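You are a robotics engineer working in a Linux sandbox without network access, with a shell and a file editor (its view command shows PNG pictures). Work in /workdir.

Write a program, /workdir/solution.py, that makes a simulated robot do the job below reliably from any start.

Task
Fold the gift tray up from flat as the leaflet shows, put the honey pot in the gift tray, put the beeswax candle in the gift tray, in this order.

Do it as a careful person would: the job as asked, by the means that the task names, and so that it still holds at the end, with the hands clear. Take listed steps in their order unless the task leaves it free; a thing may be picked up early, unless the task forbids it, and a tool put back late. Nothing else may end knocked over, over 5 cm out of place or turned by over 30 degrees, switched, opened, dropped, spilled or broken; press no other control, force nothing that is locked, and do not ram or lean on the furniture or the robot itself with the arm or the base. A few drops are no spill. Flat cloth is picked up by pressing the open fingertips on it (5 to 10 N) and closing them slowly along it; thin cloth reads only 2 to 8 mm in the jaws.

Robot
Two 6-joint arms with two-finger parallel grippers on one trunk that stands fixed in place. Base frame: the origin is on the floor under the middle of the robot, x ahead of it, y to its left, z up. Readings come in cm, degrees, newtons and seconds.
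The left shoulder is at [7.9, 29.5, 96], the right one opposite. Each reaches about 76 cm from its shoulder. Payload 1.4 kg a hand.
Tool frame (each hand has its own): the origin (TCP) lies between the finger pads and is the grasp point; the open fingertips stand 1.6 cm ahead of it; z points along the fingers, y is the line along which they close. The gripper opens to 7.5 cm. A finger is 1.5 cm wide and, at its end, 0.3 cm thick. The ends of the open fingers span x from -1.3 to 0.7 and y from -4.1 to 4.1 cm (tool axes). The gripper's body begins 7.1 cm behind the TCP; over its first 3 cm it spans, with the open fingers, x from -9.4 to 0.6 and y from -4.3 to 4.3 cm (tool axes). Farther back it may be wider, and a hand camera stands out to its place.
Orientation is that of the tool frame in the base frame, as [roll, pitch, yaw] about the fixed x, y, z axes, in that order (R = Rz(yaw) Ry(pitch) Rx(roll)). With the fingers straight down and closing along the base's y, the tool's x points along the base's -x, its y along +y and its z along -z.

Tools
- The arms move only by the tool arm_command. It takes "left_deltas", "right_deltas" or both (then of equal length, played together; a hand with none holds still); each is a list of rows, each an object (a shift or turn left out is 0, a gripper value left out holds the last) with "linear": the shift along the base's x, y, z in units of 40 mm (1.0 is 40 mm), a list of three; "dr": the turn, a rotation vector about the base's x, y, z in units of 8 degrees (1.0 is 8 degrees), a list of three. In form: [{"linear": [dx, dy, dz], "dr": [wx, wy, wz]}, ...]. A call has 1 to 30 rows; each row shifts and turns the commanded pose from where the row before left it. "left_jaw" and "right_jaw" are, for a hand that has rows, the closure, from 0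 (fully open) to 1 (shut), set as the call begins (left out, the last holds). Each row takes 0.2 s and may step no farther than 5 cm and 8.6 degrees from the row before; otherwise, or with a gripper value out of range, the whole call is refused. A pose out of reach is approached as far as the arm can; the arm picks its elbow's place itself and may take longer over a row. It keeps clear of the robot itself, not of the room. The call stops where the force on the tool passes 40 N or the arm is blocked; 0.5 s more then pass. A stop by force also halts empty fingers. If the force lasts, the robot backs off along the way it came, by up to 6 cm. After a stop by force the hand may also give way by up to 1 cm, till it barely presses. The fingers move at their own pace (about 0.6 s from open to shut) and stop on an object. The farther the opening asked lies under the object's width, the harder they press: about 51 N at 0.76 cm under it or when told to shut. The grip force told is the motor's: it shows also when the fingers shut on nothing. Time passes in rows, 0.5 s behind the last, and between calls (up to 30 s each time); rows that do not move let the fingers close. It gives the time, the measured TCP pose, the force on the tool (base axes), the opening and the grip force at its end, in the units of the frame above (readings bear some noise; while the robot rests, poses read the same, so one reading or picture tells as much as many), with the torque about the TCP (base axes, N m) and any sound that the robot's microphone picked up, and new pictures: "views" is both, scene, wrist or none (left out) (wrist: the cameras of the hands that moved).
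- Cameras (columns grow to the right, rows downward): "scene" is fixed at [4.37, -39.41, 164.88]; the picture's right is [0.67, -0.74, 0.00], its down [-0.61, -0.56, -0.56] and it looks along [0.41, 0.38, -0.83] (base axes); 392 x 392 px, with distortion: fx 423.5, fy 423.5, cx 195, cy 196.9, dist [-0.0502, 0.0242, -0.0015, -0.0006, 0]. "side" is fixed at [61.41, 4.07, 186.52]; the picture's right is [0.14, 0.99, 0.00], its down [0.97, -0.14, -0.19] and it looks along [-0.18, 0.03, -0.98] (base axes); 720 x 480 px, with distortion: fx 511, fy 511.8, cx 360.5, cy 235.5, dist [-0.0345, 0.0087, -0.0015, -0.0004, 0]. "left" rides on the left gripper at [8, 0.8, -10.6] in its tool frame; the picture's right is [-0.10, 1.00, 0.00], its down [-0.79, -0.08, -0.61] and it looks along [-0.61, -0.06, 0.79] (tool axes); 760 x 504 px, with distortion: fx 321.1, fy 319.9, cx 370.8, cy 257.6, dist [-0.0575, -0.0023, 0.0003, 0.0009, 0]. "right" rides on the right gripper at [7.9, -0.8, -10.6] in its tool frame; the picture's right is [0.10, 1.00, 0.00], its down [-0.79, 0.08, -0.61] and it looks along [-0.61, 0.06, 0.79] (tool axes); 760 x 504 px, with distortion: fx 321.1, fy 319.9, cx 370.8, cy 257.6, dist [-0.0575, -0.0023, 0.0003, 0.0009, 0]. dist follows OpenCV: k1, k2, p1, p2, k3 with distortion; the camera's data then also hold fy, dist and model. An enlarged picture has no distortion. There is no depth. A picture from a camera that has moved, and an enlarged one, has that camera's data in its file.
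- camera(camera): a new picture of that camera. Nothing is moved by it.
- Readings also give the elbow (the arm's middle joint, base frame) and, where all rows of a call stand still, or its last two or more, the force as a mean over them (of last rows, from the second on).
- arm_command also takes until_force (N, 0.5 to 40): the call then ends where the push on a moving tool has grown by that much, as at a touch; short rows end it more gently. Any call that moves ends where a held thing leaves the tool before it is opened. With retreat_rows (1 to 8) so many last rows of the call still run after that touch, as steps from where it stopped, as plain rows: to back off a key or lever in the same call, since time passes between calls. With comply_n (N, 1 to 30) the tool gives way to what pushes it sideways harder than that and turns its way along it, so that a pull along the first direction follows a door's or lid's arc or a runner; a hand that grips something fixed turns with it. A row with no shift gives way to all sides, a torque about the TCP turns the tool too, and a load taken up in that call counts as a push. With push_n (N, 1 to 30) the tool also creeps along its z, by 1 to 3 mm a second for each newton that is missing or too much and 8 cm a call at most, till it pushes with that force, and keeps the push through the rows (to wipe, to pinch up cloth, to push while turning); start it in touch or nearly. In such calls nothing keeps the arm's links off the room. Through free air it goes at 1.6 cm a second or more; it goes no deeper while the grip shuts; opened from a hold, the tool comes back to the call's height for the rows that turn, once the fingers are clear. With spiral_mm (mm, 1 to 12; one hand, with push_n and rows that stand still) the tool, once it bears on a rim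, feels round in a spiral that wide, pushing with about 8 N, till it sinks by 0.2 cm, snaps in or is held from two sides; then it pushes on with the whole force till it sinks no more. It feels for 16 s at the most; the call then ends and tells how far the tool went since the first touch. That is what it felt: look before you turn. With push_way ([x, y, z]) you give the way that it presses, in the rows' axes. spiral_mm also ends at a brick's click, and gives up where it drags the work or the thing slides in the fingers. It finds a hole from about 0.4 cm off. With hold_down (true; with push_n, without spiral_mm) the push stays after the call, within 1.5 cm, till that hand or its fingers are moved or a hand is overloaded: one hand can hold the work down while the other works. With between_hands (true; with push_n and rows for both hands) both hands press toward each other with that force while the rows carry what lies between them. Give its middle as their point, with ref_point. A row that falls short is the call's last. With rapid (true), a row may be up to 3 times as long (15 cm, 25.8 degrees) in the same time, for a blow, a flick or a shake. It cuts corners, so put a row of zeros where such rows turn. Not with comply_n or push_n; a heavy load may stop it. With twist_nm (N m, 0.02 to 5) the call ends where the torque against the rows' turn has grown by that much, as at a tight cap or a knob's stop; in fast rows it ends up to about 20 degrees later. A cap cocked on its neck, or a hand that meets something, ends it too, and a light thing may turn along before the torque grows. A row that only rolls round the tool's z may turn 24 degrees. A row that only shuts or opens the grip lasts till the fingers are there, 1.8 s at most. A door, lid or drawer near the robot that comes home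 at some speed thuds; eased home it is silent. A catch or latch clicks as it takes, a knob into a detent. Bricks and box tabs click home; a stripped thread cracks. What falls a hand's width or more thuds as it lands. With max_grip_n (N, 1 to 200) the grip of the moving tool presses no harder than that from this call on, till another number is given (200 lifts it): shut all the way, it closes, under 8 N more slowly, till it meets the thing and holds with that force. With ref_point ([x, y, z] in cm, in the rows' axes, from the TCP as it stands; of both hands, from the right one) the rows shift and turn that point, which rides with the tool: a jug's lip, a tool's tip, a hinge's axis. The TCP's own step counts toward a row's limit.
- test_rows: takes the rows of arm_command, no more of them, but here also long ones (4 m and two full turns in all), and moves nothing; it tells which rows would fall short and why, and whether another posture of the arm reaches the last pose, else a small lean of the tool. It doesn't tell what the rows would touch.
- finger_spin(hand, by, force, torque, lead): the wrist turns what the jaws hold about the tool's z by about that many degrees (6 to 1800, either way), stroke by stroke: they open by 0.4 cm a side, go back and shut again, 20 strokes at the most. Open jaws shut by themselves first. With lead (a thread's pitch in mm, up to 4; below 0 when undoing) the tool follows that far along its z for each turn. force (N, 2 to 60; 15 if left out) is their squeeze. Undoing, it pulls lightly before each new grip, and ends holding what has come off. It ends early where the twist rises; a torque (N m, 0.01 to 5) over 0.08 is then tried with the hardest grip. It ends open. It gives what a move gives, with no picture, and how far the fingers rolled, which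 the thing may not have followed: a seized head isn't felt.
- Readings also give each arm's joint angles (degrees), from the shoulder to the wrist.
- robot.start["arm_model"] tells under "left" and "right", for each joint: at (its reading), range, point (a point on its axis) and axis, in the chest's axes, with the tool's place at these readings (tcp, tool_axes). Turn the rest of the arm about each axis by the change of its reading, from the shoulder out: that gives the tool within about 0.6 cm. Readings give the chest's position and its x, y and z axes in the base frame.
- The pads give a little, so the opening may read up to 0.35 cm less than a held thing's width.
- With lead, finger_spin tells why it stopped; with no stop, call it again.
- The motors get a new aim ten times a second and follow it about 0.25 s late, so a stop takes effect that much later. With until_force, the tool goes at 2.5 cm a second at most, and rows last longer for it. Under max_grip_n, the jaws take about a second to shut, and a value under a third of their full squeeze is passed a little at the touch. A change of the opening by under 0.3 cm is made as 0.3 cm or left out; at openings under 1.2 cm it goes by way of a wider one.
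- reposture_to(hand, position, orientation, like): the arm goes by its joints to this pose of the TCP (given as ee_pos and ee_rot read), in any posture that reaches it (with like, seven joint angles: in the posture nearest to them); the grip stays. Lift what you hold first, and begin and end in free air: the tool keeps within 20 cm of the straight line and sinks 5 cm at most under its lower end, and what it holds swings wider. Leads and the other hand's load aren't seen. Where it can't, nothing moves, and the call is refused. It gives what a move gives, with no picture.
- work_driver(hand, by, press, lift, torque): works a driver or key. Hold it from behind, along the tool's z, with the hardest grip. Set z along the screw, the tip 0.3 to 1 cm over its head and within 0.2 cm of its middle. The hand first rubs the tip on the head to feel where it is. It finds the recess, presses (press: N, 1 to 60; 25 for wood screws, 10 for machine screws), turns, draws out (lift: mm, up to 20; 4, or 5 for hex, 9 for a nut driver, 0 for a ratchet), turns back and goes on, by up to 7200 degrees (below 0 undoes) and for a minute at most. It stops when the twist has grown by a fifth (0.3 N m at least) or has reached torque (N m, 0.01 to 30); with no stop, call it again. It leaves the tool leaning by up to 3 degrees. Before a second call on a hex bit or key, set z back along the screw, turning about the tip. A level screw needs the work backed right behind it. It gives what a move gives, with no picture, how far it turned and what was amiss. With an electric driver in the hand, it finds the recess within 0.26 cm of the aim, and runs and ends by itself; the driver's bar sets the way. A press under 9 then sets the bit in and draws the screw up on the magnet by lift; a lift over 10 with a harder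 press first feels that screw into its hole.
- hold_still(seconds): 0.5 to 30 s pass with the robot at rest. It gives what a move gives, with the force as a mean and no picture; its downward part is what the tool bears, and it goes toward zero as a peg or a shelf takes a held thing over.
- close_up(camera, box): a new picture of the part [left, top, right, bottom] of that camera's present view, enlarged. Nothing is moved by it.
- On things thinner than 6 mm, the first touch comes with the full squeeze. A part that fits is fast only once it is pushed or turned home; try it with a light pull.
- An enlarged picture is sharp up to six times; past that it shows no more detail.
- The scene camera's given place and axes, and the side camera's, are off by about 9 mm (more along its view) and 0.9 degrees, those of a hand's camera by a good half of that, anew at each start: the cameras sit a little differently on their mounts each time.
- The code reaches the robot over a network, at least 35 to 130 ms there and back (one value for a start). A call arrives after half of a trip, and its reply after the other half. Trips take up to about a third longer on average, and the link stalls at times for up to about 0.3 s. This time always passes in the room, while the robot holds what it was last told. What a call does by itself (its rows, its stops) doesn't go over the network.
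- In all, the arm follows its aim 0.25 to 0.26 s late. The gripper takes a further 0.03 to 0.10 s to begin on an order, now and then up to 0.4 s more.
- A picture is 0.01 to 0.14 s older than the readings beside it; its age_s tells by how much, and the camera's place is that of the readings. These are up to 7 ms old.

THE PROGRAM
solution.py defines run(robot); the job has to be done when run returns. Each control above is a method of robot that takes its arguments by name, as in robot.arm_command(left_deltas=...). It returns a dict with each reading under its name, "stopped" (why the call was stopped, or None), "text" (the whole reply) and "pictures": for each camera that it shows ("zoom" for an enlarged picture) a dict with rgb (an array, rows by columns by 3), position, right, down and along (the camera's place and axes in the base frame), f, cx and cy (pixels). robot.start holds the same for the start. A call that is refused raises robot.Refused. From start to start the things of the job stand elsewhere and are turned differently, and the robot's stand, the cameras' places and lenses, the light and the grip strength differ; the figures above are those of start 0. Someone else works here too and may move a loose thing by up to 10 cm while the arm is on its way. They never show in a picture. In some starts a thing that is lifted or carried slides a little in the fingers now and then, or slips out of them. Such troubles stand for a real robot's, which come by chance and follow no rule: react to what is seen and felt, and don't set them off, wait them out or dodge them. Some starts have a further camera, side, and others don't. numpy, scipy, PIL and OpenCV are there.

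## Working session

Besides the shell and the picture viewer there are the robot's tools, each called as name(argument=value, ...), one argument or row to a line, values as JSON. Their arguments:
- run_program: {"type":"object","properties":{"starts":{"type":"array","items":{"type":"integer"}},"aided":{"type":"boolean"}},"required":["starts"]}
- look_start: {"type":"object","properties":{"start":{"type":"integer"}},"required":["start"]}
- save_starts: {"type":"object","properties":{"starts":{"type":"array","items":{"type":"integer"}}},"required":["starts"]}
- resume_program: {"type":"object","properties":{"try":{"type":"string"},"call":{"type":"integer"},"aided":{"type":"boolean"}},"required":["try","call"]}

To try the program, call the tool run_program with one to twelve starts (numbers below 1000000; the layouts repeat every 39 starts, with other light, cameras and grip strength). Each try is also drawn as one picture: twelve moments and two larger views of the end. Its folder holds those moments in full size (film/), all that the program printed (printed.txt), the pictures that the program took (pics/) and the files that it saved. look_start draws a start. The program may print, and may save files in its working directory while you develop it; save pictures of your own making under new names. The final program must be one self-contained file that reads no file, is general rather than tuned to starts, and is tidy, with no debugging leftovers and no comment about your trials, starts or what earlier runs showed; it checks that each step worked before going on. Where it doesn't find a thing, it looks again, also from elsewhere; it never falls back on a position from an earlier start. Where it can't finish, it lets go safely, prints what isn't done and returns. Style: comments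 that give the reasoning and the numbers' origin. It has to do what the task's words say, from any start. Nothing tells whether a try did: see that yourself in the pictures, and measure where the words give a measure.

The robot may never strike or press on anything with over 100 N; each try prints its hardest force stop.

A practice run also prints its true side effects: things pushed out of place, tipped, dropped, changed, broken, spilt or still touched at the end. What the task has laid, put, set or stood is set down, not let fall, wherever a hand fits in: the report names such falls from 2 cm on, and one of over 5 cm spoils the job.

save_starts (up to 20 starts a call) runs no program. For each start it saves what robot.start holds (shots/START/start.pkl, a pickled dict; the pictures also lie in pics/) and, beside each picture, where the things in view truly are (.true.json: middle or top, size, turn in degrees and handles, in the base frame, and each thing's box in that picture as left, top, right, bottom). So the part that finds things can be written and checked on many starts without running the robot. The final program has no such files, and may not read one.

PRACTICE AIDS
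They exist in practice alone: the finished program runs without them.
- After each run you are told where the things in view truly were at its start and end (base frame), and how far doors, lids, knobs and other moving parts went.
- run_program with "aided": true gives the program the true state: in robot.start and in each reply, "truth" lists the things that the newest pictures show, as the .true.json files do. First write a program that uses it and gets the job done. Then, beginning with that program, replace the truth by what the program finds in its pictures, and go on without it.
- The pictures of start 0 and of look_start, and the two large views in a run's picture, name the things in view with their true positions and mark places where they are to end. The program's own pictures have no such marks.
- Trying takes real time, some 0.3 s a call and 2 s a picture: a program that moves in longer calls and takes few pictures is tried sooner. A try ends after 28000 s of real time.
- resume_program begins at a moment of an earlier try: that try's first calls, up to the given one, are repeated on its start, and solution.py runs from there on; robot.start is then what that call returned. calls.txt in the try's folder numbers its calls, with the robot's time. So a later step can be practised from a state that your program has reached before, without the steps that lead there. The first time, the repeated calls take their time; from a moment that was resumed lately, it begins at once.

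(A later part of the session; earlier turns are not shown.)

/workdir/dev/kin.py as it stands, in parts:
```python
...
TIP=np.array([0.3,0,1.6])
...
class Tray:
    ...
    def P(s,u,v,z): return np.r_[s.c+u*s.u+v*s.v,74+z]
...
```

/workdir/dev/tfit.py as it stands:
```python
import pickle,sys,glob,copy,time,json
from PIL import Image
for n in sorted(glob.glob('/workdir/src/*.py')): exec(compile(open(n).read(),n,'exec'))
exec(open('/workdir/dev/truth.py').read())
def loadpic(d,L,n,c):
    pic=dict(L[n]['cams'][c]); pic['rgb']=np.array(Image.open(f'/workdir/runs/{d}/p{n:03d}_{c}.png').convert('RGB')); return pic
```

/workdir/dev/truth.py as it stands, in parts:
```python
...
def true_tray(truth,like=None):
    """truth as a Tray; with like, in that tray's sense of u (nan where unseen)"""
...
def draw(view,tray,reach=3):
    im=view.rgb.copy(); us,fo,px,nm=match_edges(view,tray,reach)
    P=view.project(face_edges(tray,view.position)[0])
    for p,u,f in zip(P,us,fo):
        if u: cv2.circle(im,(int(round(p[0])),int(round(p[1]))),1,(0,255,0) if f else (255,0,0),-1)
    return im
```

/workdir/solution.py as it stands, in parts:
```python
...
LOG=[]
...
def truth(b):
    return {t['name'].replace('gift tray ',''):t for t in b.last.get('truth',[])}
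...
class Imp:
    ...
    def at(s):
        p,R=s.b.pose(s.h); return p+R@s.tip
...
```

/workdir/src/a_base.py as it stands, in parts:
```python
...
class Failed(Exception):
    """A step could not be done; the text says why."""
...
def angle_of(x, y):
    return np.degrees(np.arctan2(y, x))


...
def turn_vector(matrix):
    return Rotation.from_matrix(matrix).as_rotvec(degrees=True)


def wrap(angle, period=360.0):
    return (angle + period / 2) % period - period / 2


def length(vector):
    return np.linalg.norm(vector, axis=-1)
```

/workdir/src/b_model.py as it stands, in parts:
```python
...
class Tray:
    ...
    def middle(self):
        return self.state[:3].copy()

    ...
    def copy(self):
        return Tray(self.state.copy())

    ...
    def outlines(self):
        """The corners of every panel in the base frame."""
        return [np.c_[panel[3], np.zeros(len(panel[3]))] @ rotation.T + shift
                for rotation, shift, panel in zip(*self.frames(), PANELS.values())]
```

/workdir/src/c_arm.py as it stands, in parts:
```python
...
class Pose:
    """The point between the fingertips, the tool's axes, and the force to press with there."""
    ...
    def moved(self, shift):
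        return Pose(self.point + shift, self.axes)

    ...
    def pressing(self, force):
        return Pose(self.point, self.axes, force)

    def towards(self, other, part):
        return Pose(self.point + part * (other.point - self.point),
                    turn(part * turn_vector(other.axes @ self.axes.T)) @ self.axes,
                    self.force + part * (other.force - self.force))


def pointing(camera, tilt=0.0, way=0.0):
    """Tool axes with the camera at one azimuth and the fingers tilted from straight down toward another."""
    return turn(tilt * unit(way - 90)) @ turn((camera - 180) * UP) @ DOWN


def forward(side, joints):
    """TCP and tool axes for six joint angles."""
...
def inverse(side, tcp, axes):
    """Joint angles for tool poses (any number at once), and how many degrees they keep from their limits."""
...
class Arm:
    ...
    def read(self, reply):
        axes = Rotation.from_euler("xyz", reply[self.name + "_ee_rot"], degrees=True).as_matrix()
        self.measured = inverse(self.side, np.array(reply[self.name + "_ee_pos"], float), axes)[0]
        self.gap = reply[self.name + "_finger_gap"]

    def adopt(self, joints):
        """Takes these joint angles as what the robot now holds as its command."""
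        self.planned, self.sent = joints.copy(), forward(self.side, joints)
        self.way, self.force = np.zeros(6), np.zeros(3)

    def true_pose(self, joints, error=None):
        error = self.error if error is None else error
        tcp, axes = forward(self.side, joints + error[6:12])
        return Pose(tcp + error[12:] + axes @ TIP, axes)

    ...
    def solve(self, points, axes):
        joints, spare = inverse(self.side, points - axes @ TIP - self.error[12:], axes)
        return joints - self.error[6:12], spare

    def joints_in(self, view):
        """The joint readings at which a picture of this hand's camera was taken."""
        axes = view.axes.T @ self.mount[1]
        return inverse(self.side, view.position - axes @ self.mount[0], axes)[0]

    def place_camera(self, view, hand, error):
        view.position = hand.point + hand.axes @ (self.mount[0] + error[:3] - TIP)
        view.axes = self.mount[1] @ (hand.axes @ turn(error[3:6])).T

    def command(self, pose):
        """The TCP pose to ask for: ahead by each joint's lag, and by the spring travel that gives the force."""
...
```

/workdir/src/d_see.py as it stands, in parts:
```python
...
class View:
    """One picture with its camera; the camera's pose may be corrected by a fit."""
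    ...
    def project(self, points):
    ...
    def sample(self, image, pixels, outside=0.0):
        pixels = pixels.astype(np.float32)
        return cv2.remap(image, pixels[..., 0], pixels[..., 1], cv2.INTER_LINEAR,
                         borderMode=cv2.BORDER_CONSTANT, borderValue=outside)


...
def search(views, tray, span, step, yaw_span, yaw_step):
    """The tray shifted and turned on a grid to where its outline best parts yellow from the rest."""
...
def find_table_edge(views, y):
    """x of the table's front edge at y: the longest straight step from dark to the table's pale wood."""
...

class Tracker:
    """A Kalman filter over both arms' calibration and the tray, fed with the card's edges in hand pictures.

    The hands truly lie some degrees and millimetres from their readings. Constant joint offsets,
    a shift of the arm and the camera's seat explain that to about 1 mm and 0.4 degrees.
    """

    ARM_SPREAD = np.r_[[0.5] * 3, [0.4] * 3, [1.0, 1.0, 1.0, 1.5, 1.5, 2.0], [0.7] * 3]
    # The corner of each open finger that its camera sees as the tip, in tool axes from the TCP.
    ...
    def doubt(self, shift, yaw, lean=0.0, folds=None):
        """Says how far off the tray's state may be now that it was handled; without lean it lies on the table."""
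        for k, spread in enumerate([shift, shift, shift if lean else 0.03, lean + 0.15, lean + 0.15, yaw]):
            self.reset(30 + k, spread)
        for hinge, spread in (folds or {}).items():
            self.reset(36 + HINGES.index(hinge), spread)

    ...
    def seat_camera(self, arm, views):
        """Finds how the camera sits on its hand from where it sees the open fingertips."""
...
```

View /workdir/v.png

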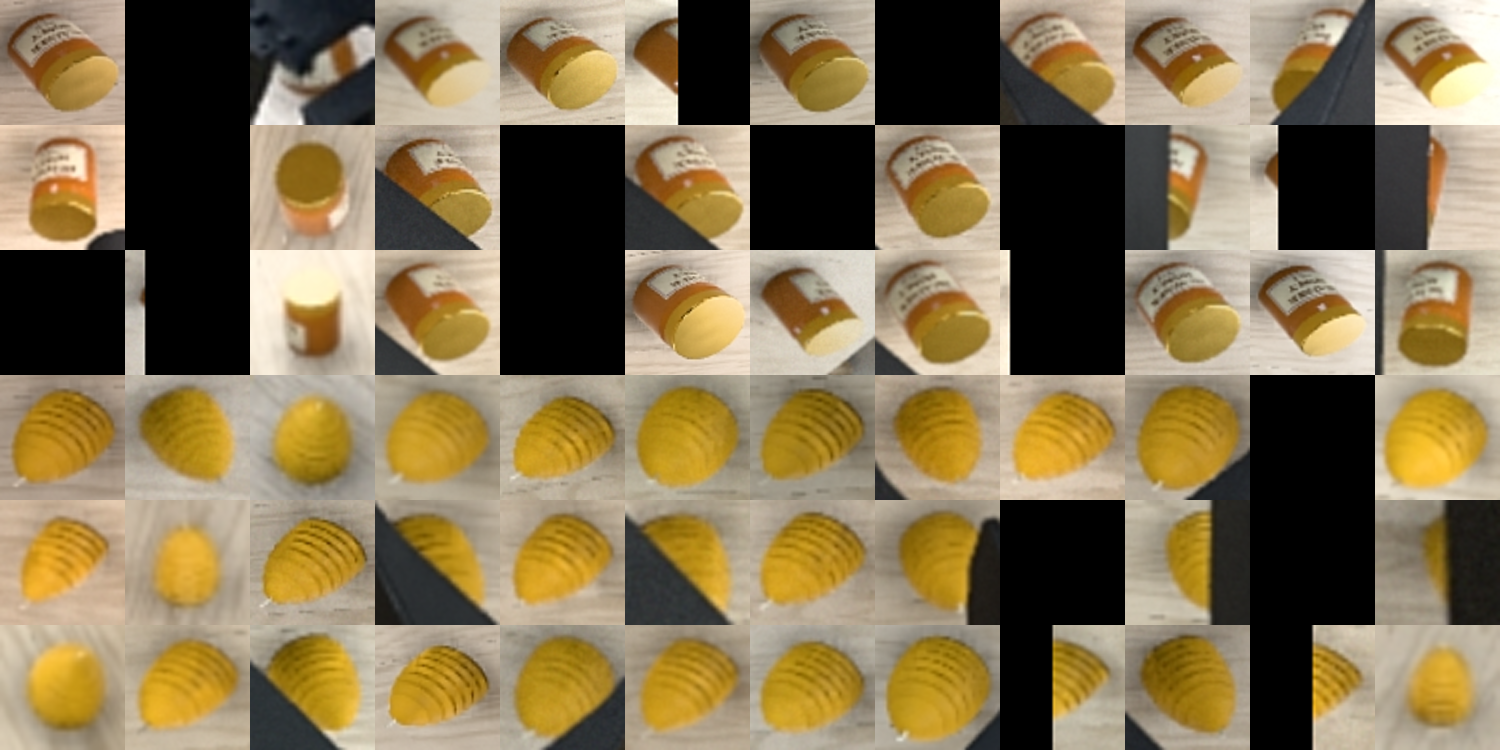

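```bash
cd /workdir; cat > t12.py <<'EOF'
exec(open('dev/tfit.py').read())
import re
from scipy.optimize import least_squares
D=[]
for f,cams,z,x0 in (('runs/018_start2/out.txt',(45,90,135,180,225),73.2,28),('runs/019_start23/out.txt',(150,165,180,195,210),73.6,24)):
    for l in open(f):
        w=l.split()
        if 'hand' in l or w[0]!='8': continue
        for c,g in zip(cams,w[3:]):
            x=int(re.match(r'\d+',g).group())
            if x<x0 and not (abs(int(w[1]))>170 and int(w[2])>45): D.append((c,int(w[2]),int(w[1]),x-0.5,z))
D+=[(90,0,0,22,73.5),(180,0,0,24,73.5),(180,30,0,26,73.5),(180,45,0,32,73.5)]
def need(S,c,t,w,z,top):
    R=pointing(c,t,w); P=(S[:,:3]-TIP)@R.T+[0,0,z]; dz=np.maximum(np.maximum(P[:,2]-top,80-P[:,2]),0)
    return np.max(np.where(dz<S[:,3],np.sqrt(np.maximum(S[:,3]**2-dz**2,0)),(S[:,3]-dz)*3)-P[:,0])
def sp(x): return np.array([[-4.4,0,-11,x[2]],[x[3],0,x[4],x[5]],[-4.4,x[6],-9,x[7]],[-4.4,-x[6],-9,x[7]],[-4.4,0,-17.5,x[8]]])
def res(x): return np.array([x[0]+need(sp(x),c,t,w,z,x[1])-xx for c,t,w,xx,z in D])
best=None; rng=np.random.default_rng(0)
for k in range(12):
    x0=np.array([14,88,5,8,-11,2.5,3,3,4.5])+rng.normal(0,1.5,9)
    s=least_squares(lambda x:np.r_[res(x),0.05*(x-x0)],x0,loss='soft_l1')
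    if best is None or s.cost<best.cost: best=s
print(best.x,best.cost); r=res(best.x); print(np.std(r),[(d,round(a,1)) for d,a in zip(D,r) if abs(a)>1.2])
EOF
python3 t12.py
```

```text
[ 19.79  86.96   3.86   8.01 -12.3   -0.58  -1.05   3.8    3.96] 42.30643073530526
1.1219010782194108 [((90, 20, -90, 22.5, 73.2), np.float64(2.1)), ((90, 35, -90, 22.5, 73.2), np.float64(2.1)), ((225, 35, -90, 23.5, 73.2), np.float64(-2.3)), ((90, 50, -90, 22.5, 73.2), np.float64(2.1)), ((90, 20, -112, 21.5, 73.2), np.float64(1.7)), ((90, 35, -112, 20.5, 73.2), np.float64(1.5)), ((90, 20, -135, 20.5, 73.2), np.float64(1.4)), ((180, 20, -135, 15.5, 73.2), np.float64(3.2)), ((180, 35, -135, 18.5, 73.2), np.float64(-1.3)), ((90, 20, -157, 19.5, 73.2), np.float64(1.7)), ((180, 20, -157, 14.5, 73.2), np.float64(1.3)), ((135, 50, -157, 15.5, 73.2), np.float64(-1.7)), ((225, 50, -157, 15.5, 73.2), np.float64(-2.1)), ((90, 20, 180, 19.5, 73.2), np.float64(1.5)), ((195, 48, -145, 11.5, 73.6), np.float64(1.4)), ((150, 30, -165, 16.5, 73.6), np.float64(-1.2)), ((150, 40, -165, 15.5, 73.6), np.float64(-1.4)), ((210, 40, -165, 15.5, 73.6), np.float64(-1.2)), ((150, 48, -165, 14.5, 73.6), np.float64(-1.4)), ((210, 48, -165, 14.5, 73.6), np.float64(-1.6)), ((150, 30, 175, 16.5, 73.6), np.float64(-1.2)), ((210, 30, 175, 16.5, 73.6), np.float64(-1.3)), ((150, 40, 175, 15.5, 73.6), np.float64(-1.4)), ((180, 40, 175, 11.5, 73.6), np.float64(1.5)), ((210, 40, 175, 15.5, 73.6), np.float64(-1.5)), ((90, 0, 0, 22, 73.5), np.float64(2.6)), ((180, 30, 0, 26, 73.5), np.float64(5.7))]
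```

```bash
cd /workdir; python3 - <<'EOF'
s=open('src/d_see.py').read()
s=s.replace('''class Tracker:''','''# Radius against height of the two things, as measured in pictures.
SHAPES = {"honey pot": np.array([[2.55, 0.1], [2.6, 4.9], [2.55, 6.5]]),
          "beeswax candle": np.array([[2.2, 0.1], [2.3, 1.0], [2.15, 2.0], [1.8, 3.0], [1.25, 4.0], [0.5, 4.7]])}


def outline_score(view, shape, feet, offset, tray=None):
    """For each foot point, how much more deeply coloured it is just inside the thing's outline than outside."""
    red, green, blue = cv2.split(view.rgb.astype(np.float32))
    colour = np.clip(((red - blue) / (red + blue + 16) - 0.3) / 0.3, 0, 1)
    usable = 1 - view.hidden
    for corners in tray.outlines() if tray else []:
        if ((corners - view.position) @ view.axes[2]).min() > 1:
            hull = cv2.convexHull(view.project(corners).astype(np.int32))
            cv2.polylines(cv2.fillConvexPoly(usable, hull, 0), [hull], True, 0, 9)
    ray = feet + 3 * UP - view.position
    level = np.cross(ray, UP)
    rising = np.cross(level, ray)
    around = np.arange(0, 360, 12)[:, None, None]
    normal = cos(around) * level / length(level)[:, None] + sin(around) * rising / length(rising)[:, None]
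    flat = length(normal[..., :2])[..., None] + 1e-6
    radius, height = shape[(flat * shape[:, 0] + normal[..., 2:] * shape[:, 1]).argmax(-1)].transpose(2, 0, 1)
    rim = feet + radius[..., None] * normal * [1, 1, 0] / flat + height[..., None] * UP
    inside, outside = view.project(rim - offset * normal), view.project(rim + offset * normal)
    seen = view.sample(usable, inside) * view.sample(usable, outside)
    return (seen * (view.sample(colour, inside) - view.sample(colour, outside))).mean(0)


def orangeness(view, foot):
    """How far the reddest part of what stands there leans to red: honey is above 0.22, wax and card below."""
    points = foot + np.mgrid[-1.5:1.6:0.5, -1.5:1.6:0.5, 0.5:4.6:0.5].reshape(3, -1).T
    red, green, blue = view.sample(view.rgb.astype(np.float32), view.project(points)[None])[0].T
    deep = (red - blue) / (red + blue + 16) > 0.5
    return np.percentile(((red - green) / (red + green + 1))[deep], 85) if deep.sum() > 60 else np.nan


def find_thing(name, sights, low, high):
    """The foot of a thing that stands between two corners on the table, from (view, tray) pairs, or None."""
    shape = SHAPES[name]
    feet = np.mgrid[low[0]:high[0], low[1]:high[1], TABLE:TABLE + 1].reshape(3, -1).T
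    scores = np.array([outline_score(view, shape, feet, 0.8, tray) for view, tray in sights])
    # The leaflet's yellow drawings stand off the table, so no two views agree on a place for them.
    total = scores.sum(0)
    for _ in range(6):
        best = total.argmax()
        if scores[:, best].max() > 0.35:
            clear = [view for (view, _), score in zip(sights, scores[:, best]) if score > 0.7 * scores[:, best].max()]
            hues = [hue for hue in (orangeness(view, feet[best]) for view in clear) if not np.isnan(hue)]
            if hues and (np.median(hues) > 0.22) == (name == "honey pot"):
                near = feet[best] + np.mgrid[-1.5:1.55:0.1, -1.5:1.55:0.1, 0:1].reshape(3, -1).T
                return near[sum(outline_score(view, shape, near, 0.25, tray) for view, tray in sights).argmax()]
        total[length(feet - feet[best]) < 6] = -1
    return None


class Tracker:''')
open('src/d_see.py','w').write(s)
EOF
cat > src/e_move.py <<'EOF'


# ---------------------------------------------------------------- moving

OPEN = 7.5
# Balls round the hand (x, y, z from the TCP, radius): body, finger rail, wrist, camera and its stalk.
HAND = np.array([[-4.4, 0, -11.6, 4.8], [-4.4, 3.2, -9.2, 2.6], [-4.4, -3.2, -9.2, 2.6], [-4.4, 0, -17.5, 4.3],
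                 [-7.6, 0, -8.9, 2.0], [8.4, 0, -11.8, 2.0], [3.5, 0, -13.0, 1.5]])
FINGER = np.array([[-0.3, 0.3, 0.3, 1.0], [-1.5, 0.5, -2.4, 1.7], [-3.0, 0.7, -5.4, 2.3]])
# The robot's guard keeps the hand off its own beam, which acts like a box up to this x and z.
BEAM = np.array([16.0, 86.0])
# Hands pass over the table at this height, above the pot and the upright end flaps (11.5 cm).
CRUISE = TABLE + 14


def balls(poses, gap):
    """Centres (pose, ball, 3) and radii of the balls round the hand; the fingers' come last."""
    fingers = FINGER + [0, gap / 2, 0, 0]
    local = np.r_[HAND, fingers, fingers * [1, -1, 1, 1]]
    points, axes = np.array([p.point for p in poses]), np.array([p.axes for p in poses])
    return points[:, None] + (local[:, :3] - TIP) @ axes.transpose(0, 2, 1), local[:, 3]


def apart(poses, gap, others, other_gap):
    """The least distance between two hands that go through these poses together."""
    (a, radii), (b, other_radii) = balls(poses, gap), balls(others, other_gap)
    return (length(a[:, :, None] - b[:, None]) - radii[:, None] - other_radii).min()


class Mover:
    """The robot's calls, with the arms' friction, calibration and surroundings taken into account."""

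    def __init__(self, robot):
        self.robot = robot
        self.arms = [Arm("left", 1, robot.start), Arm("right", -1, robot.start)]
        self.tracker = Tracker(self.arms)
        self.tray = self.tracker.tray
        self.edge = None
        self.things = {}
        self.heard = ""

    def arm(self, side):
        return self.arms[0 if side > 0 else 1]

    def other(self, arm):
        return self.arm(-arm.side)

    def call(self, control, **arguments):
        try:
            reply = getattr(self.robot, control)(**arguments)
        except self.robot.Refused as refusal:
            raise Failed(f"a move was refused ({refusal})")
        for arm in self.arms:
            arm.read(reply)
        self.heard += " ".join(str(reply[key]) for key in reply if "sound" in key)
        return reply

    def wait(self, seconds):
        self.call("hold_still", seconds=seconds)

    def synchronise(self, arm):
        """Makes the robot's command for this hand a known one; the hand must be in free air."""
        tcp, axes = forward(arm.side, arm.measured)
        joints = arm.measured.copy()
        self.call("reposture_to", hand=arm.name, position=tcp.tolist(),
                  orientation=Rotation.from_matrix(axes).as_euler("xyz", degrees=True).tolist())
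        arm.adopt(joints)

    def move(self, paths, pace=1.0, gaps=None, rest=0, **options):
        """Takes hands through equally long lists of poses in step, at pace cm a row, and sets their openings."""
        gaps = gaps or {}
        starts = {arm: arm.aim for arm in paths}
        steps = []
        for ends in zip(*paths.values()):
            legs = list(zip(starts.values(), ends))
            count = int(np.ceil(max(max(length(b.point - a.point) / pace, length(b.force - a.force) / 5,
                                        length(turn_vector(b.axes @ a.axes.T)) / min(7.5, 7 * pace), 0.1)
                                    for a, b in legs)))
            steps += [[a.towards(b, (k + 1) / count) for a, b in legs] for k in range(count)]
            starts = dict(zip(paths, ends))
        for k, arm in enumerate(paths):
            if steps and self.spare(arm, [step[k] for step in steps]) < 0:
                raise Failed(f"the {arm.name} hand cannot reach")
        rows = {arm: [] for arm in [*paths, *gaps]}
        for step in steps:
            commands = {arm: arm.command(pose) for arm, pose in zip(paths, step)}
            # A row may be 5 cm and 8.6 degrees long at most.
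            count = int(max(max(length(end[0] - arm.sent[0]) / 4.8, length(turn_vector(end[1] @ arm.sent[1].T)) / 8.4)
                            for arm, end in commands.items())) + 1
            for arm in rows:
                rows[arm] += [row(arm.sent, commands[arm], 1 / count) if arm in paths else {}] * count
                arm.sent = commands.get(arm, arm.sent)
        total = max(len(next(iter(rows.values()))) + rest, 1)
        size = int(np.ceil(total / np.ceil(total / 30)))
        for first in range(0, total, size):
            arguments = {f"{arm.name}_deltas": (rows[arm] + [{}] * total)[first:min(first + size, total)] for arm in rows}
            arguments.update({f"{arm.name}_jaw": 1 - gap / OPEN for arm, gap in gaps.items()})
            reply = self.call("arm_command", **arguments, **options)
            trouble = reply["stopped"] or next((key for key in reply if "out of reach" in key), None)
            if trouble:
                for arm in paths:
                    arm.adopt(arm.measured)
                raise Failed(f"a move ended early ({trouble})")

    def go(self, arm, *poses, gap=None, **options):
        self.move({arm: list(poses)}, gaps=None if gap is None else {arm: gap}, **options)

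    def grip(self, arm, gap, **options):
        """Opens or shuts the fingers, and gives them the time for it."""
        self.move({}, gaps={arm: gap}, rest=4, **options)

    def route(self, arm, goal, height=CRUISE):
        """Poses that lead up to a height, across by the joints, and down to a goal."""
        start = arm.aim
        ends = [pose.moved(max(height - pose.point[2], 0) * UP) for pose in (start, goal)]
        first, last = (arm.solve(pose.point, pose.axes)[0] for pose in ends)
        across = []
        for part in np.linspace(0, 1, int(abs(last - first).max() / 20) + 2)[1:-1]:
            pose = arm.true_pose(first + part * (last - first))
            across.append(pose.moved((ends[0].point[2] * (1 - part) + ends[1].point[2] * part - pose.point[2]) * UP))
        return [ends[0]] + across + [ends[1], goal]

    def travel(self, goals, height=CRUISE, gaps=None):
        """Brings free hands to their goals at the same time."""
        routes = {arm: self.route(arm, goal, height) for arm, goal in goals.items()}
        count = max(map(len, routes.values()))
        self.move({arm: r[:-2] + r[-2:-1] * (count - len(r) + 1) + r[-1:] for arm, r in routes.items()},
                  pace=3.5, gaps=gaps, rest=1)

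    def parking(self, arm):
        return Pose([34, 30 * arm.side, CRUISE + 4], pointing(180))

    def park(self, *arms):
        self.travel({arm: self.parking(arm) for arm in arms})

    def spare(self, arm, poses):
        return arm.solve(np.array([p.point for p in poses]), np.array([p.axes for p in poses]))[1].min()

    def room(self, arm, poses, gap=0.0, tray=None, ignore=None):
        """The least clearance (cm) of a hand in these poses; 4 degrees to a joint's limit count as 1 cm."""
        centres, radii = balls(poses, gap)
        body, body_radii = centres[:, :len(HAND)], radii[:len(HAND)]
        rooms = [self.spare(arm, poses) / 4, (body[..., 2] - body_radii).min() - TABLE + 1,
                 (length(np.maximum(body[..., ::2] - BEAM, 0)) - body_radii).min() + 1]
        for name, foot in self.things.items():
            if name != ignore:
                beyond = np.stack([length((centres - foot)[..., :2]) - 2.6, (centres - foot)[..., 2] - 6.5], -1)
                rooms.append((length(np.maximum(beyond, 0)) - radii).min())
        if self.edge is not None:
            # The leaflet's stand is at the back of the table; the hands keep to the front 40 cm.
            rooms.append(self.edge + 42 - (centres[..., 0] + radii).max())
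        if tray:
            card = np.concatenate([[c + t * (np.roll(c, 1, 0) - c) for t in (0, 0.25, 0.5, 0.75)]
                                   for c in tray.outlines()], axis=1).reshape(-1, 3)
            rooms.append((length(body[:, :, None] - card) - body_radii[:, None]).min() + 1)
        return min(rooms)

    def allowed(self, paths):
        """Asks the robot whether its own guards would let hands through these poses in step."""
        rows = {}
        for arm, poses in paths.items():
            ends = [arm.sent] + [forward(arm.side, arm.solve(p.point, p.axes)[0]) for p in poses]
            rows[f"{arm.name}_deltas"] = [row(a, b) for a, b in zip(ends, ends[1:])]
        return "short" not in self.robot.test_rows(**rows)["text"]

    def choose(self, options, what, travel=True):
        """The best of (score, {arm: poses}) that has room and that the robot allows, the way there included."""
        for score, paths, *_ in (ranked := sorted(options, key=lambda option: -option[0])[:12]):
            whole = {arm: (self.route(arm, poses[0])[-4:-1] if travel else []) + poses for arm, poses in paths.items()}
            count = min(map(len, whole.values()))
            if score > 0 and self.allowed({arm: poses[-count:] for arm, poses in whole.items()}):
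                return next(option for option in ranked if option[1] is paths)[1:]
        raise Failed(f"no posture was found to {what}")

    def picture(self, arm):
        view = View(self.robot.camera(camera=arm.name)["pictures"][arm.name])
        return view, arm.joints_in(view)

    def look(self, *arms, span=1.5, loaded=False):
        """Fits the tray in new pictures of these hands, searching wider if it is not where it was expected."""
        pictures = [(arm, *self.picture(arm)) for arm in arms]
        fits = [self.tracker.fit(*picture, span, 4 * span, loaded) for picture in pictures]
        if not any(fits):
            lean = 6.0 * (abs(self.tray.state[3:5]).max() > 2)
            self.tracker.doubt(6, 20, lean, {h: 8.0 for h in HINGES if self.tray[h] > 5})
            if not any([self.tracker.fit(*picture, 12, 30, loaded) for picture in pictures]):
                raise Failed("the tray was not seen")
        return [view for _, view, _ in pictures]
EOF
cat > src/f_job.py <<'EOF'


# ---------------------------------------------------------------- the job

def leanings(tilts=(15, 30), ways=range(0, 360, 45), cameras=range(90, 271, 45)):
    """(tilt, tool axes) for a finger that only has to press."""
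    return [(tilt, pointing(camera, tilt, way)) for camera in cameras
            for tilt, way in [(0, 0), *itertools.product(tilts, ways)]]


class Job(Mover):
    def survey(self):
        """Calibrates the arms on the flat blank, and finds it, the table's edge, the pot and the candle."""
        start = self.robot.start["pictures"]
        shots = [(arm, view, arm.joints_in(view)) for arm in self.arms for view in [View(start[arm.name])]]
        for arm in self.arms:
            self.synchronise(arm)
        # From the outside across the table, then back at its front edge, then forward at the things.
        stations = [((38, 27, 97), 110, 5, 0), ((34, 18, 96), 165, 25, 180), ((30, 27, 99), 180, 8, 0),
                    ((36, 36, 98), 200, 10, 180), ((36, 14, 100), 215, 10, 180)]
        for number, ((x, y, z), camera, tilt, way) in enumerate(stations):
            self.travel({arm: Pose([x, y * arm.side, z], pointing(camera * arm.side, tilt, way)) for arm in self.arms},
                        gaps=dict.fromkeys(self.arms, OPEN))
            shots += [(arm, *self.picture(arm)) for arm in self.arms]
            if number == 2:
                for arm in self.arms:
                    self.tracker.seat_camera(arm, [view for owner, view, _ in shots if owner is arm])
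            if number >= 2 and self.make_out(shots):
                return
        raise Failed("the blank, the table's edge, the pot or the candle was not found")

    def make_out(self, shots):
        """Tries to find everything in the survey's pictures, taking the newest ones first."""
        self.tray.state[[0, 1, 5]] = 42, 0, 0
        self.tray.state[:] = search([view for _, view, _ in shots[-2:]], self.tray, 26, 2.0, 90, 5.0).state
        self.tracker.doubt(10, 30)
        sights = []
        for arm, view, joints in shots[::-1]:
            if self.tracker.fit(arm, view, joints, 6, 10):
                sights.append((arm, view, joints))
        for arm, view, joints in sights:
            arm.place_camera(view, arm.true_pose(joints), arm.error)
        if not all(sum(owner is arm for owner, _, _ in sights) >= 2 for arm in self.arms):
            return False
        self.edge = find_table_edge([view for _, view, _ in sights], 0)
        if self.edge is None:
            return False
        for name in SHAPES:
            self.things[name] = find_thing(name, [(view, self.tray) for _, view, _ in sights],
                                           (self.edge + 4, -55), (self.edge + 40, 62))
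        self.things = {name: foot for name, foot in self.things.items() if foot is not None}
        return len(self.things) == len(SHAPES)

    def lane(self):
        """y of the middle between pot and candle, kept where both hands reach well."""
        return np.clip(np.mean([foot[1] for foot in self.things.values()]), -9, 9)

    def slide(self, middle, yaw):
        """Slides the flat blank toward a place with a fingertip of each hand pressed on it."""
        tray = self.tray
        spin = np.clip(wrap(yaw - tray.yaw, 180), -50, 50)
        shift = np.array([*middle, TABLE]) - tray.middle
        stages = [tray.copy().move(part * spin * UP, tray.middle, min(2 * part, 1) * shift) for part in np.linspace(0, 1, 5)]
        toward_left = np.sign(stages[2].axes[1, 0])
        choices = {}
        for arm in self.arms:
            choices[arm] = []
            for u in (6, 11.5):
                points = [stage.at(u * toward_left * arm.side, 0, CARD) for stage in stages]
                if min(point[0] for point in points) < self.edge + 2:
                    continue
                for tilt, axes in leanings():
                    poses = [Pose(point, axes) for point in points]
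                    score = min(self.room(arm, poses[::2]), 4) - tilt / 40 + u / 10
                    choices[arm].append((score, poses))
            choices[arm] = sorted(choices[arm], key=lambda choice: -choice[0])[:40]
        options = [(min(a[0], b[0], apart(a[1][::2], 0, b[1][::2], 0) - 2) + 0.1 * (a[0] + b[0]),
                    dict(zip(self.arms, ([p[0].moved(4 * UP)] + p for p in (a[1], b[1])))))
                   for a, b in itertools.product(*choices.values())]
        paths, = self.choose(options, "slide the blank")
        self.travel({arm: poses[0] for arm, poses in paths.items()}, gaps=dict.fromkeys(self.arms, 0.0))
        before = tray.copy()
        self.look(*self.arms)
        if length(tray.middle - before.middle) > 1.5 or abs(wrap(tray.yaw - before.yaw)) > 6:
            return
        # The fingers grip the card about 2.5 times as well as the card grips the table; that
        # friction (0.4 of the press) is fed forward, as the soft arms would trail by a centimetre.
        press = -7.0 * UP
        self.move({arm: [poses[1].moved(0.5 * UP), poses[1].pressing(press)] for arm, poses in paths.items()}, pace=1.2)
        drags = {arm: [b.pressing(press + 2.5 * (b.point - a.point) / (length(b.point - a.point) + 0.3))
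                       for a, b in zip(poses[1:], poses[2:])] + [poses[-1].pressing(press)] * 2
                 + [poses[-1].moved(1.5 * UP), poses[-1].moved(7 * UP)] for arm, poses in paths.items()}
        tray.state[:] = stages[-1].state
        self.tracker.doubt(3, 15)
        self.move(drags, pace=2.0, rest=1)
        self.look(*self.arms, span=6)

    def bring_to_edge(self):
        """Lays the blank lengthwise toward the robot, with one end flap out over the table's edge."""
        goal = np.array([self.edge + 10, self.lane()])
        for _ in range(8):
            askew = abs(wrap(self.tray.yaw, 180))
            if askew < 5 and abs(self.tray.middle[0] - goal[0]) < 1.0 and abs(self.tray.middle[1] - goal[1]) < 3:
                return
            # While it turns it stays farther in, where both hands find table under it.
            self.slide(goal if askew < 20 else [max(self.edge + 14, 33), goal[1]], 0)
        raise Failed("the blank could not be brought to the table's edge")

    def steps(self):
        return [self.survey, self.bring_to_edge]
EOF
cat > dev/hook.py <<'EOF'

# ======== development hook
import pickle,time,traceback,base64,zlib
from PIL import Image
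OUT=open('out.txt','w'); LOG=[]
def say(*a): print(*a,file=OUT,flush=True)
class Proxy:
    def __init__(s,robot): s._r=robot; s.start=robot.start; s.Refused=robot.Refused; s.n=N0; s.truth=robot.start.get('truth'); s.clock=robot.start.get('clock',0); s.log('start',{},robot.start)
    def log(s,name,kw,r):
        d={k:v for k,v in r.items() if k!='pictures'}
        d['cams']={c:{a:b for a,b in p.items() if a!='rgb'} for c,p in r.get('pictures',{}).items()}
        for c,p in r.get('pictures',{}).items(): Image.fromarray(p['rgb']).save(f'p{s.n:03d}_{c}.png',compress_level=1)
        d['call']=name; d['kw']=kw; d['n']=s.n; s.last=r
        if r.get('pictures') and 'truth' in r: s.truth=r['truth']
        s.clock=r.get('clock',s.clock); LOG.append(d)
        with open('log.pkl','ab') as f: pickle.dump(d,f)
    def __getattr__(s,name):
        def f(**kw):
            try: r=getattr(s._r,name)(**kw)
            except s.Refused as e: say('REFUSED',name,e); raise
            s.n+=1; s.log(name,kw,r)
            if name=='test_rows' and 'short' in r['text']: say('   test',r['text'][:8],r['text'][r['text'].find('('):][:90])
            x=[f'{k}={v}' for k,v in r.items() if ('reach' in k or 'sound' in k or k=='stopped') and v]
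            if x: say('   !!',s.n,x)
            return r
        return f
def st(t):
    f=lambda k:'/'.join('%.0f'%t[h] if t[h]==t[h] else '?' for h in HINGES if h[0] in k)
    s=t.state; return f'({s[0]:.1f},{s[1]:.1f},{s[2]-74:.1f}) l{s[3]:.0f},{s[4]:.0f} y{s[5]:.1f} W{f("wall")} E{f("ear")} O{f(("outer","top","inner"))}'
def install(job):
    P=job.robot; fit0=Tracker.fit; move0=Mover.move; choose0=Mover.choose
    def fit(self,arm,view,joints,*a,**k):
        pre=pickle.dumps((self.arms,self.tray,self.spread,arm.name,joints,a,k))
        ok=fit0(self,arm,view,joints,*a,**k); fit.n+=1
        open(f'f{fit.n:03d}.pkl','wb').write(pre); Image.fromarray(view.rgb).save(f'f{fit.n:03d}.png',compress_level=1)
        Image.fromarray(draw(view,self.tray)).save(f'o{fit.n:03d}.jpg',quality=85)
        say(f'{P.n} fit{fit.n}',arm.name[0],'ok ' if ok else 'BAD','%d/%d m%.0f'%(self.quality[1],self.quality[0],self.quality[2]),st(self.tray),*(['| T',st(true_tray(P.truth,self.tray))] if P.truth else []))
        return ok
    fit.n=0; Tracker.fit=fit
    def move(self,paths,*a,**k):
        try: return move0(self,paths,*a,**k)
        finally:
            who=traceback.extract_stack(limit=4); who=[w for w in who[:-1] if w.name not in('go','grip','travel')][-1]
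            for arm in {**paths,**(k.get('gaps') or {})}:
                e=inverse(arm.side,*arm.sent)[0]-arm.measured
                say(f'{P.n} t{P.clock:.0f} {who.name}:{who.lineno}',arm.name[0],'aim',arm.aim.point-[0,0,74],'off',arm.pose.point-arm.aim.point,np.round(turn_vector(arm.pose.axes@arm.aim.axes.T),1),'gap',arm.gap,*(['F',np.round(arm.force)] if arm.force.any() else []))
                with open('lag.pkl','ab') as f: pickle.dump((arm.name,arm.planned,arm.way,e,arm.force,k.get('pace',1),k.get('rest',0),who.name,who.lineno),f)
    Mover.move=move
    def choose(self,options,what,*a,**k):
        options=list(options); r=choose0(self,options,what,*a,**k); sc=[o[0] for o in options if o[1] is r[0]]
        say('   choose',what,len(options),'best %.1f took %.1f'%(max(o[0] for o in options),sc[0]),r[1:] or '',*[f'{arm.name[0]} cam{angle_of(*p[-1].axes[:2,0]):.0f} tilt{np.degrees(np.arccos(-p[-1].axes[2,2])):.0f} way{angle_of(*p[-1].axes[:2,2]):.0f}' for arm,p in r[0].items()]); return r
    Mover.choose=choose
def checkpoint(job,k):
    d={a:b for a,b in job.__dict__.items() if a!='robot'}
    open(f'state{k}.pkl','wb').write(pickle.dumps((job.robot.n,flat(d)))); say(f'=== step {k} call {job.robot.n} t{job.robot.clock:.0f}')
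def flat(d):
    T=d['tracker']; r={k:v for k,v in d.items() if k not in('arms','tracker','tray')}
    return dict(rest=r,arms=[a.__dict__ for a in d['arms']],tray=T.tray.state,spread=T.spread)
def run(robot):
    P=Proxy(robot)
    if STATE:
        s=pickle.loads(zlib.decompress(base64.b64decode(STATE)))[1]; job=Job.__new__(Job); job.robot=P; job.arms=[Arm.__new__(Arm) for _ in range(2)]
        for a,d in zip(job.arms,s['arms']): a.__dict__.update(d)
        job.tracker=Tracker(job.arms); job.tray=job.tracker.tray; job.tray.state[:]=s['tray']; job.tracker.spread=s['spread']; job.__dict__.update(s['rest'])
    else: job=Job(P)
    install(job)
    try:
        steps=job.steps()
        for k,step in list(enumerate(steps))[K0:K1]:
            checkpoint(job,k); step()
            if k==0: say('edge',job.edge,job.things,[a.error for a in job.arms])
        checkpoint(job,k+1); print('reached the end of step',k)
    except Exception as e:
        say(traceback.format_exc()); print('FAILED in step',k,e)
EOF
sed -i "s/pre=pickle.dumps((self.arms,self.tray,self.spread,arm.name,joints,a,k))/pre=pickle.dumps(([x.__dict__ for x in self.arms],self.tray.state,self.spread,arm.name,joints,a,k,{x:y for x,y in view.__dict__.items() if np.size(y)<20}))/" dev/hook.py
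cat > mk.py <<'EOF'
import sys,glob,pickle,base64,zlib
# mk.py final | mk.py K1 [run K0]: builds solution.py
s=''.join(open(f).read() for f in sorted(glob.glob('src/*.py')))
if sys.argv[1]!='final':
    state,k0,n0='',0,0
    if len(sys.argv)>2:
        d=glob.glob(f'runs/{sys.argv[2]}*')[0]; k0=int(sys.argv[3]); b=open(f'{d}/state{k0}.pkl','rb').read(); n0=pickle.loads(b)[0]
        state=base64.b64encode(zlib.compress(b)).decode(); print('resume',d[5:],'call',n0)
    s+=open('dev/truth.py').read()+f'STATE={state!r}\nK0={k0}\nK1={sys.argv[1]}\nN0={n0}\n'+open('dev/hook.py').read()
open('solution.py','w').write(s); compile(s,'solution.py','exec')
EOF
python3 mk.py 2
```

```text
(no output)
```

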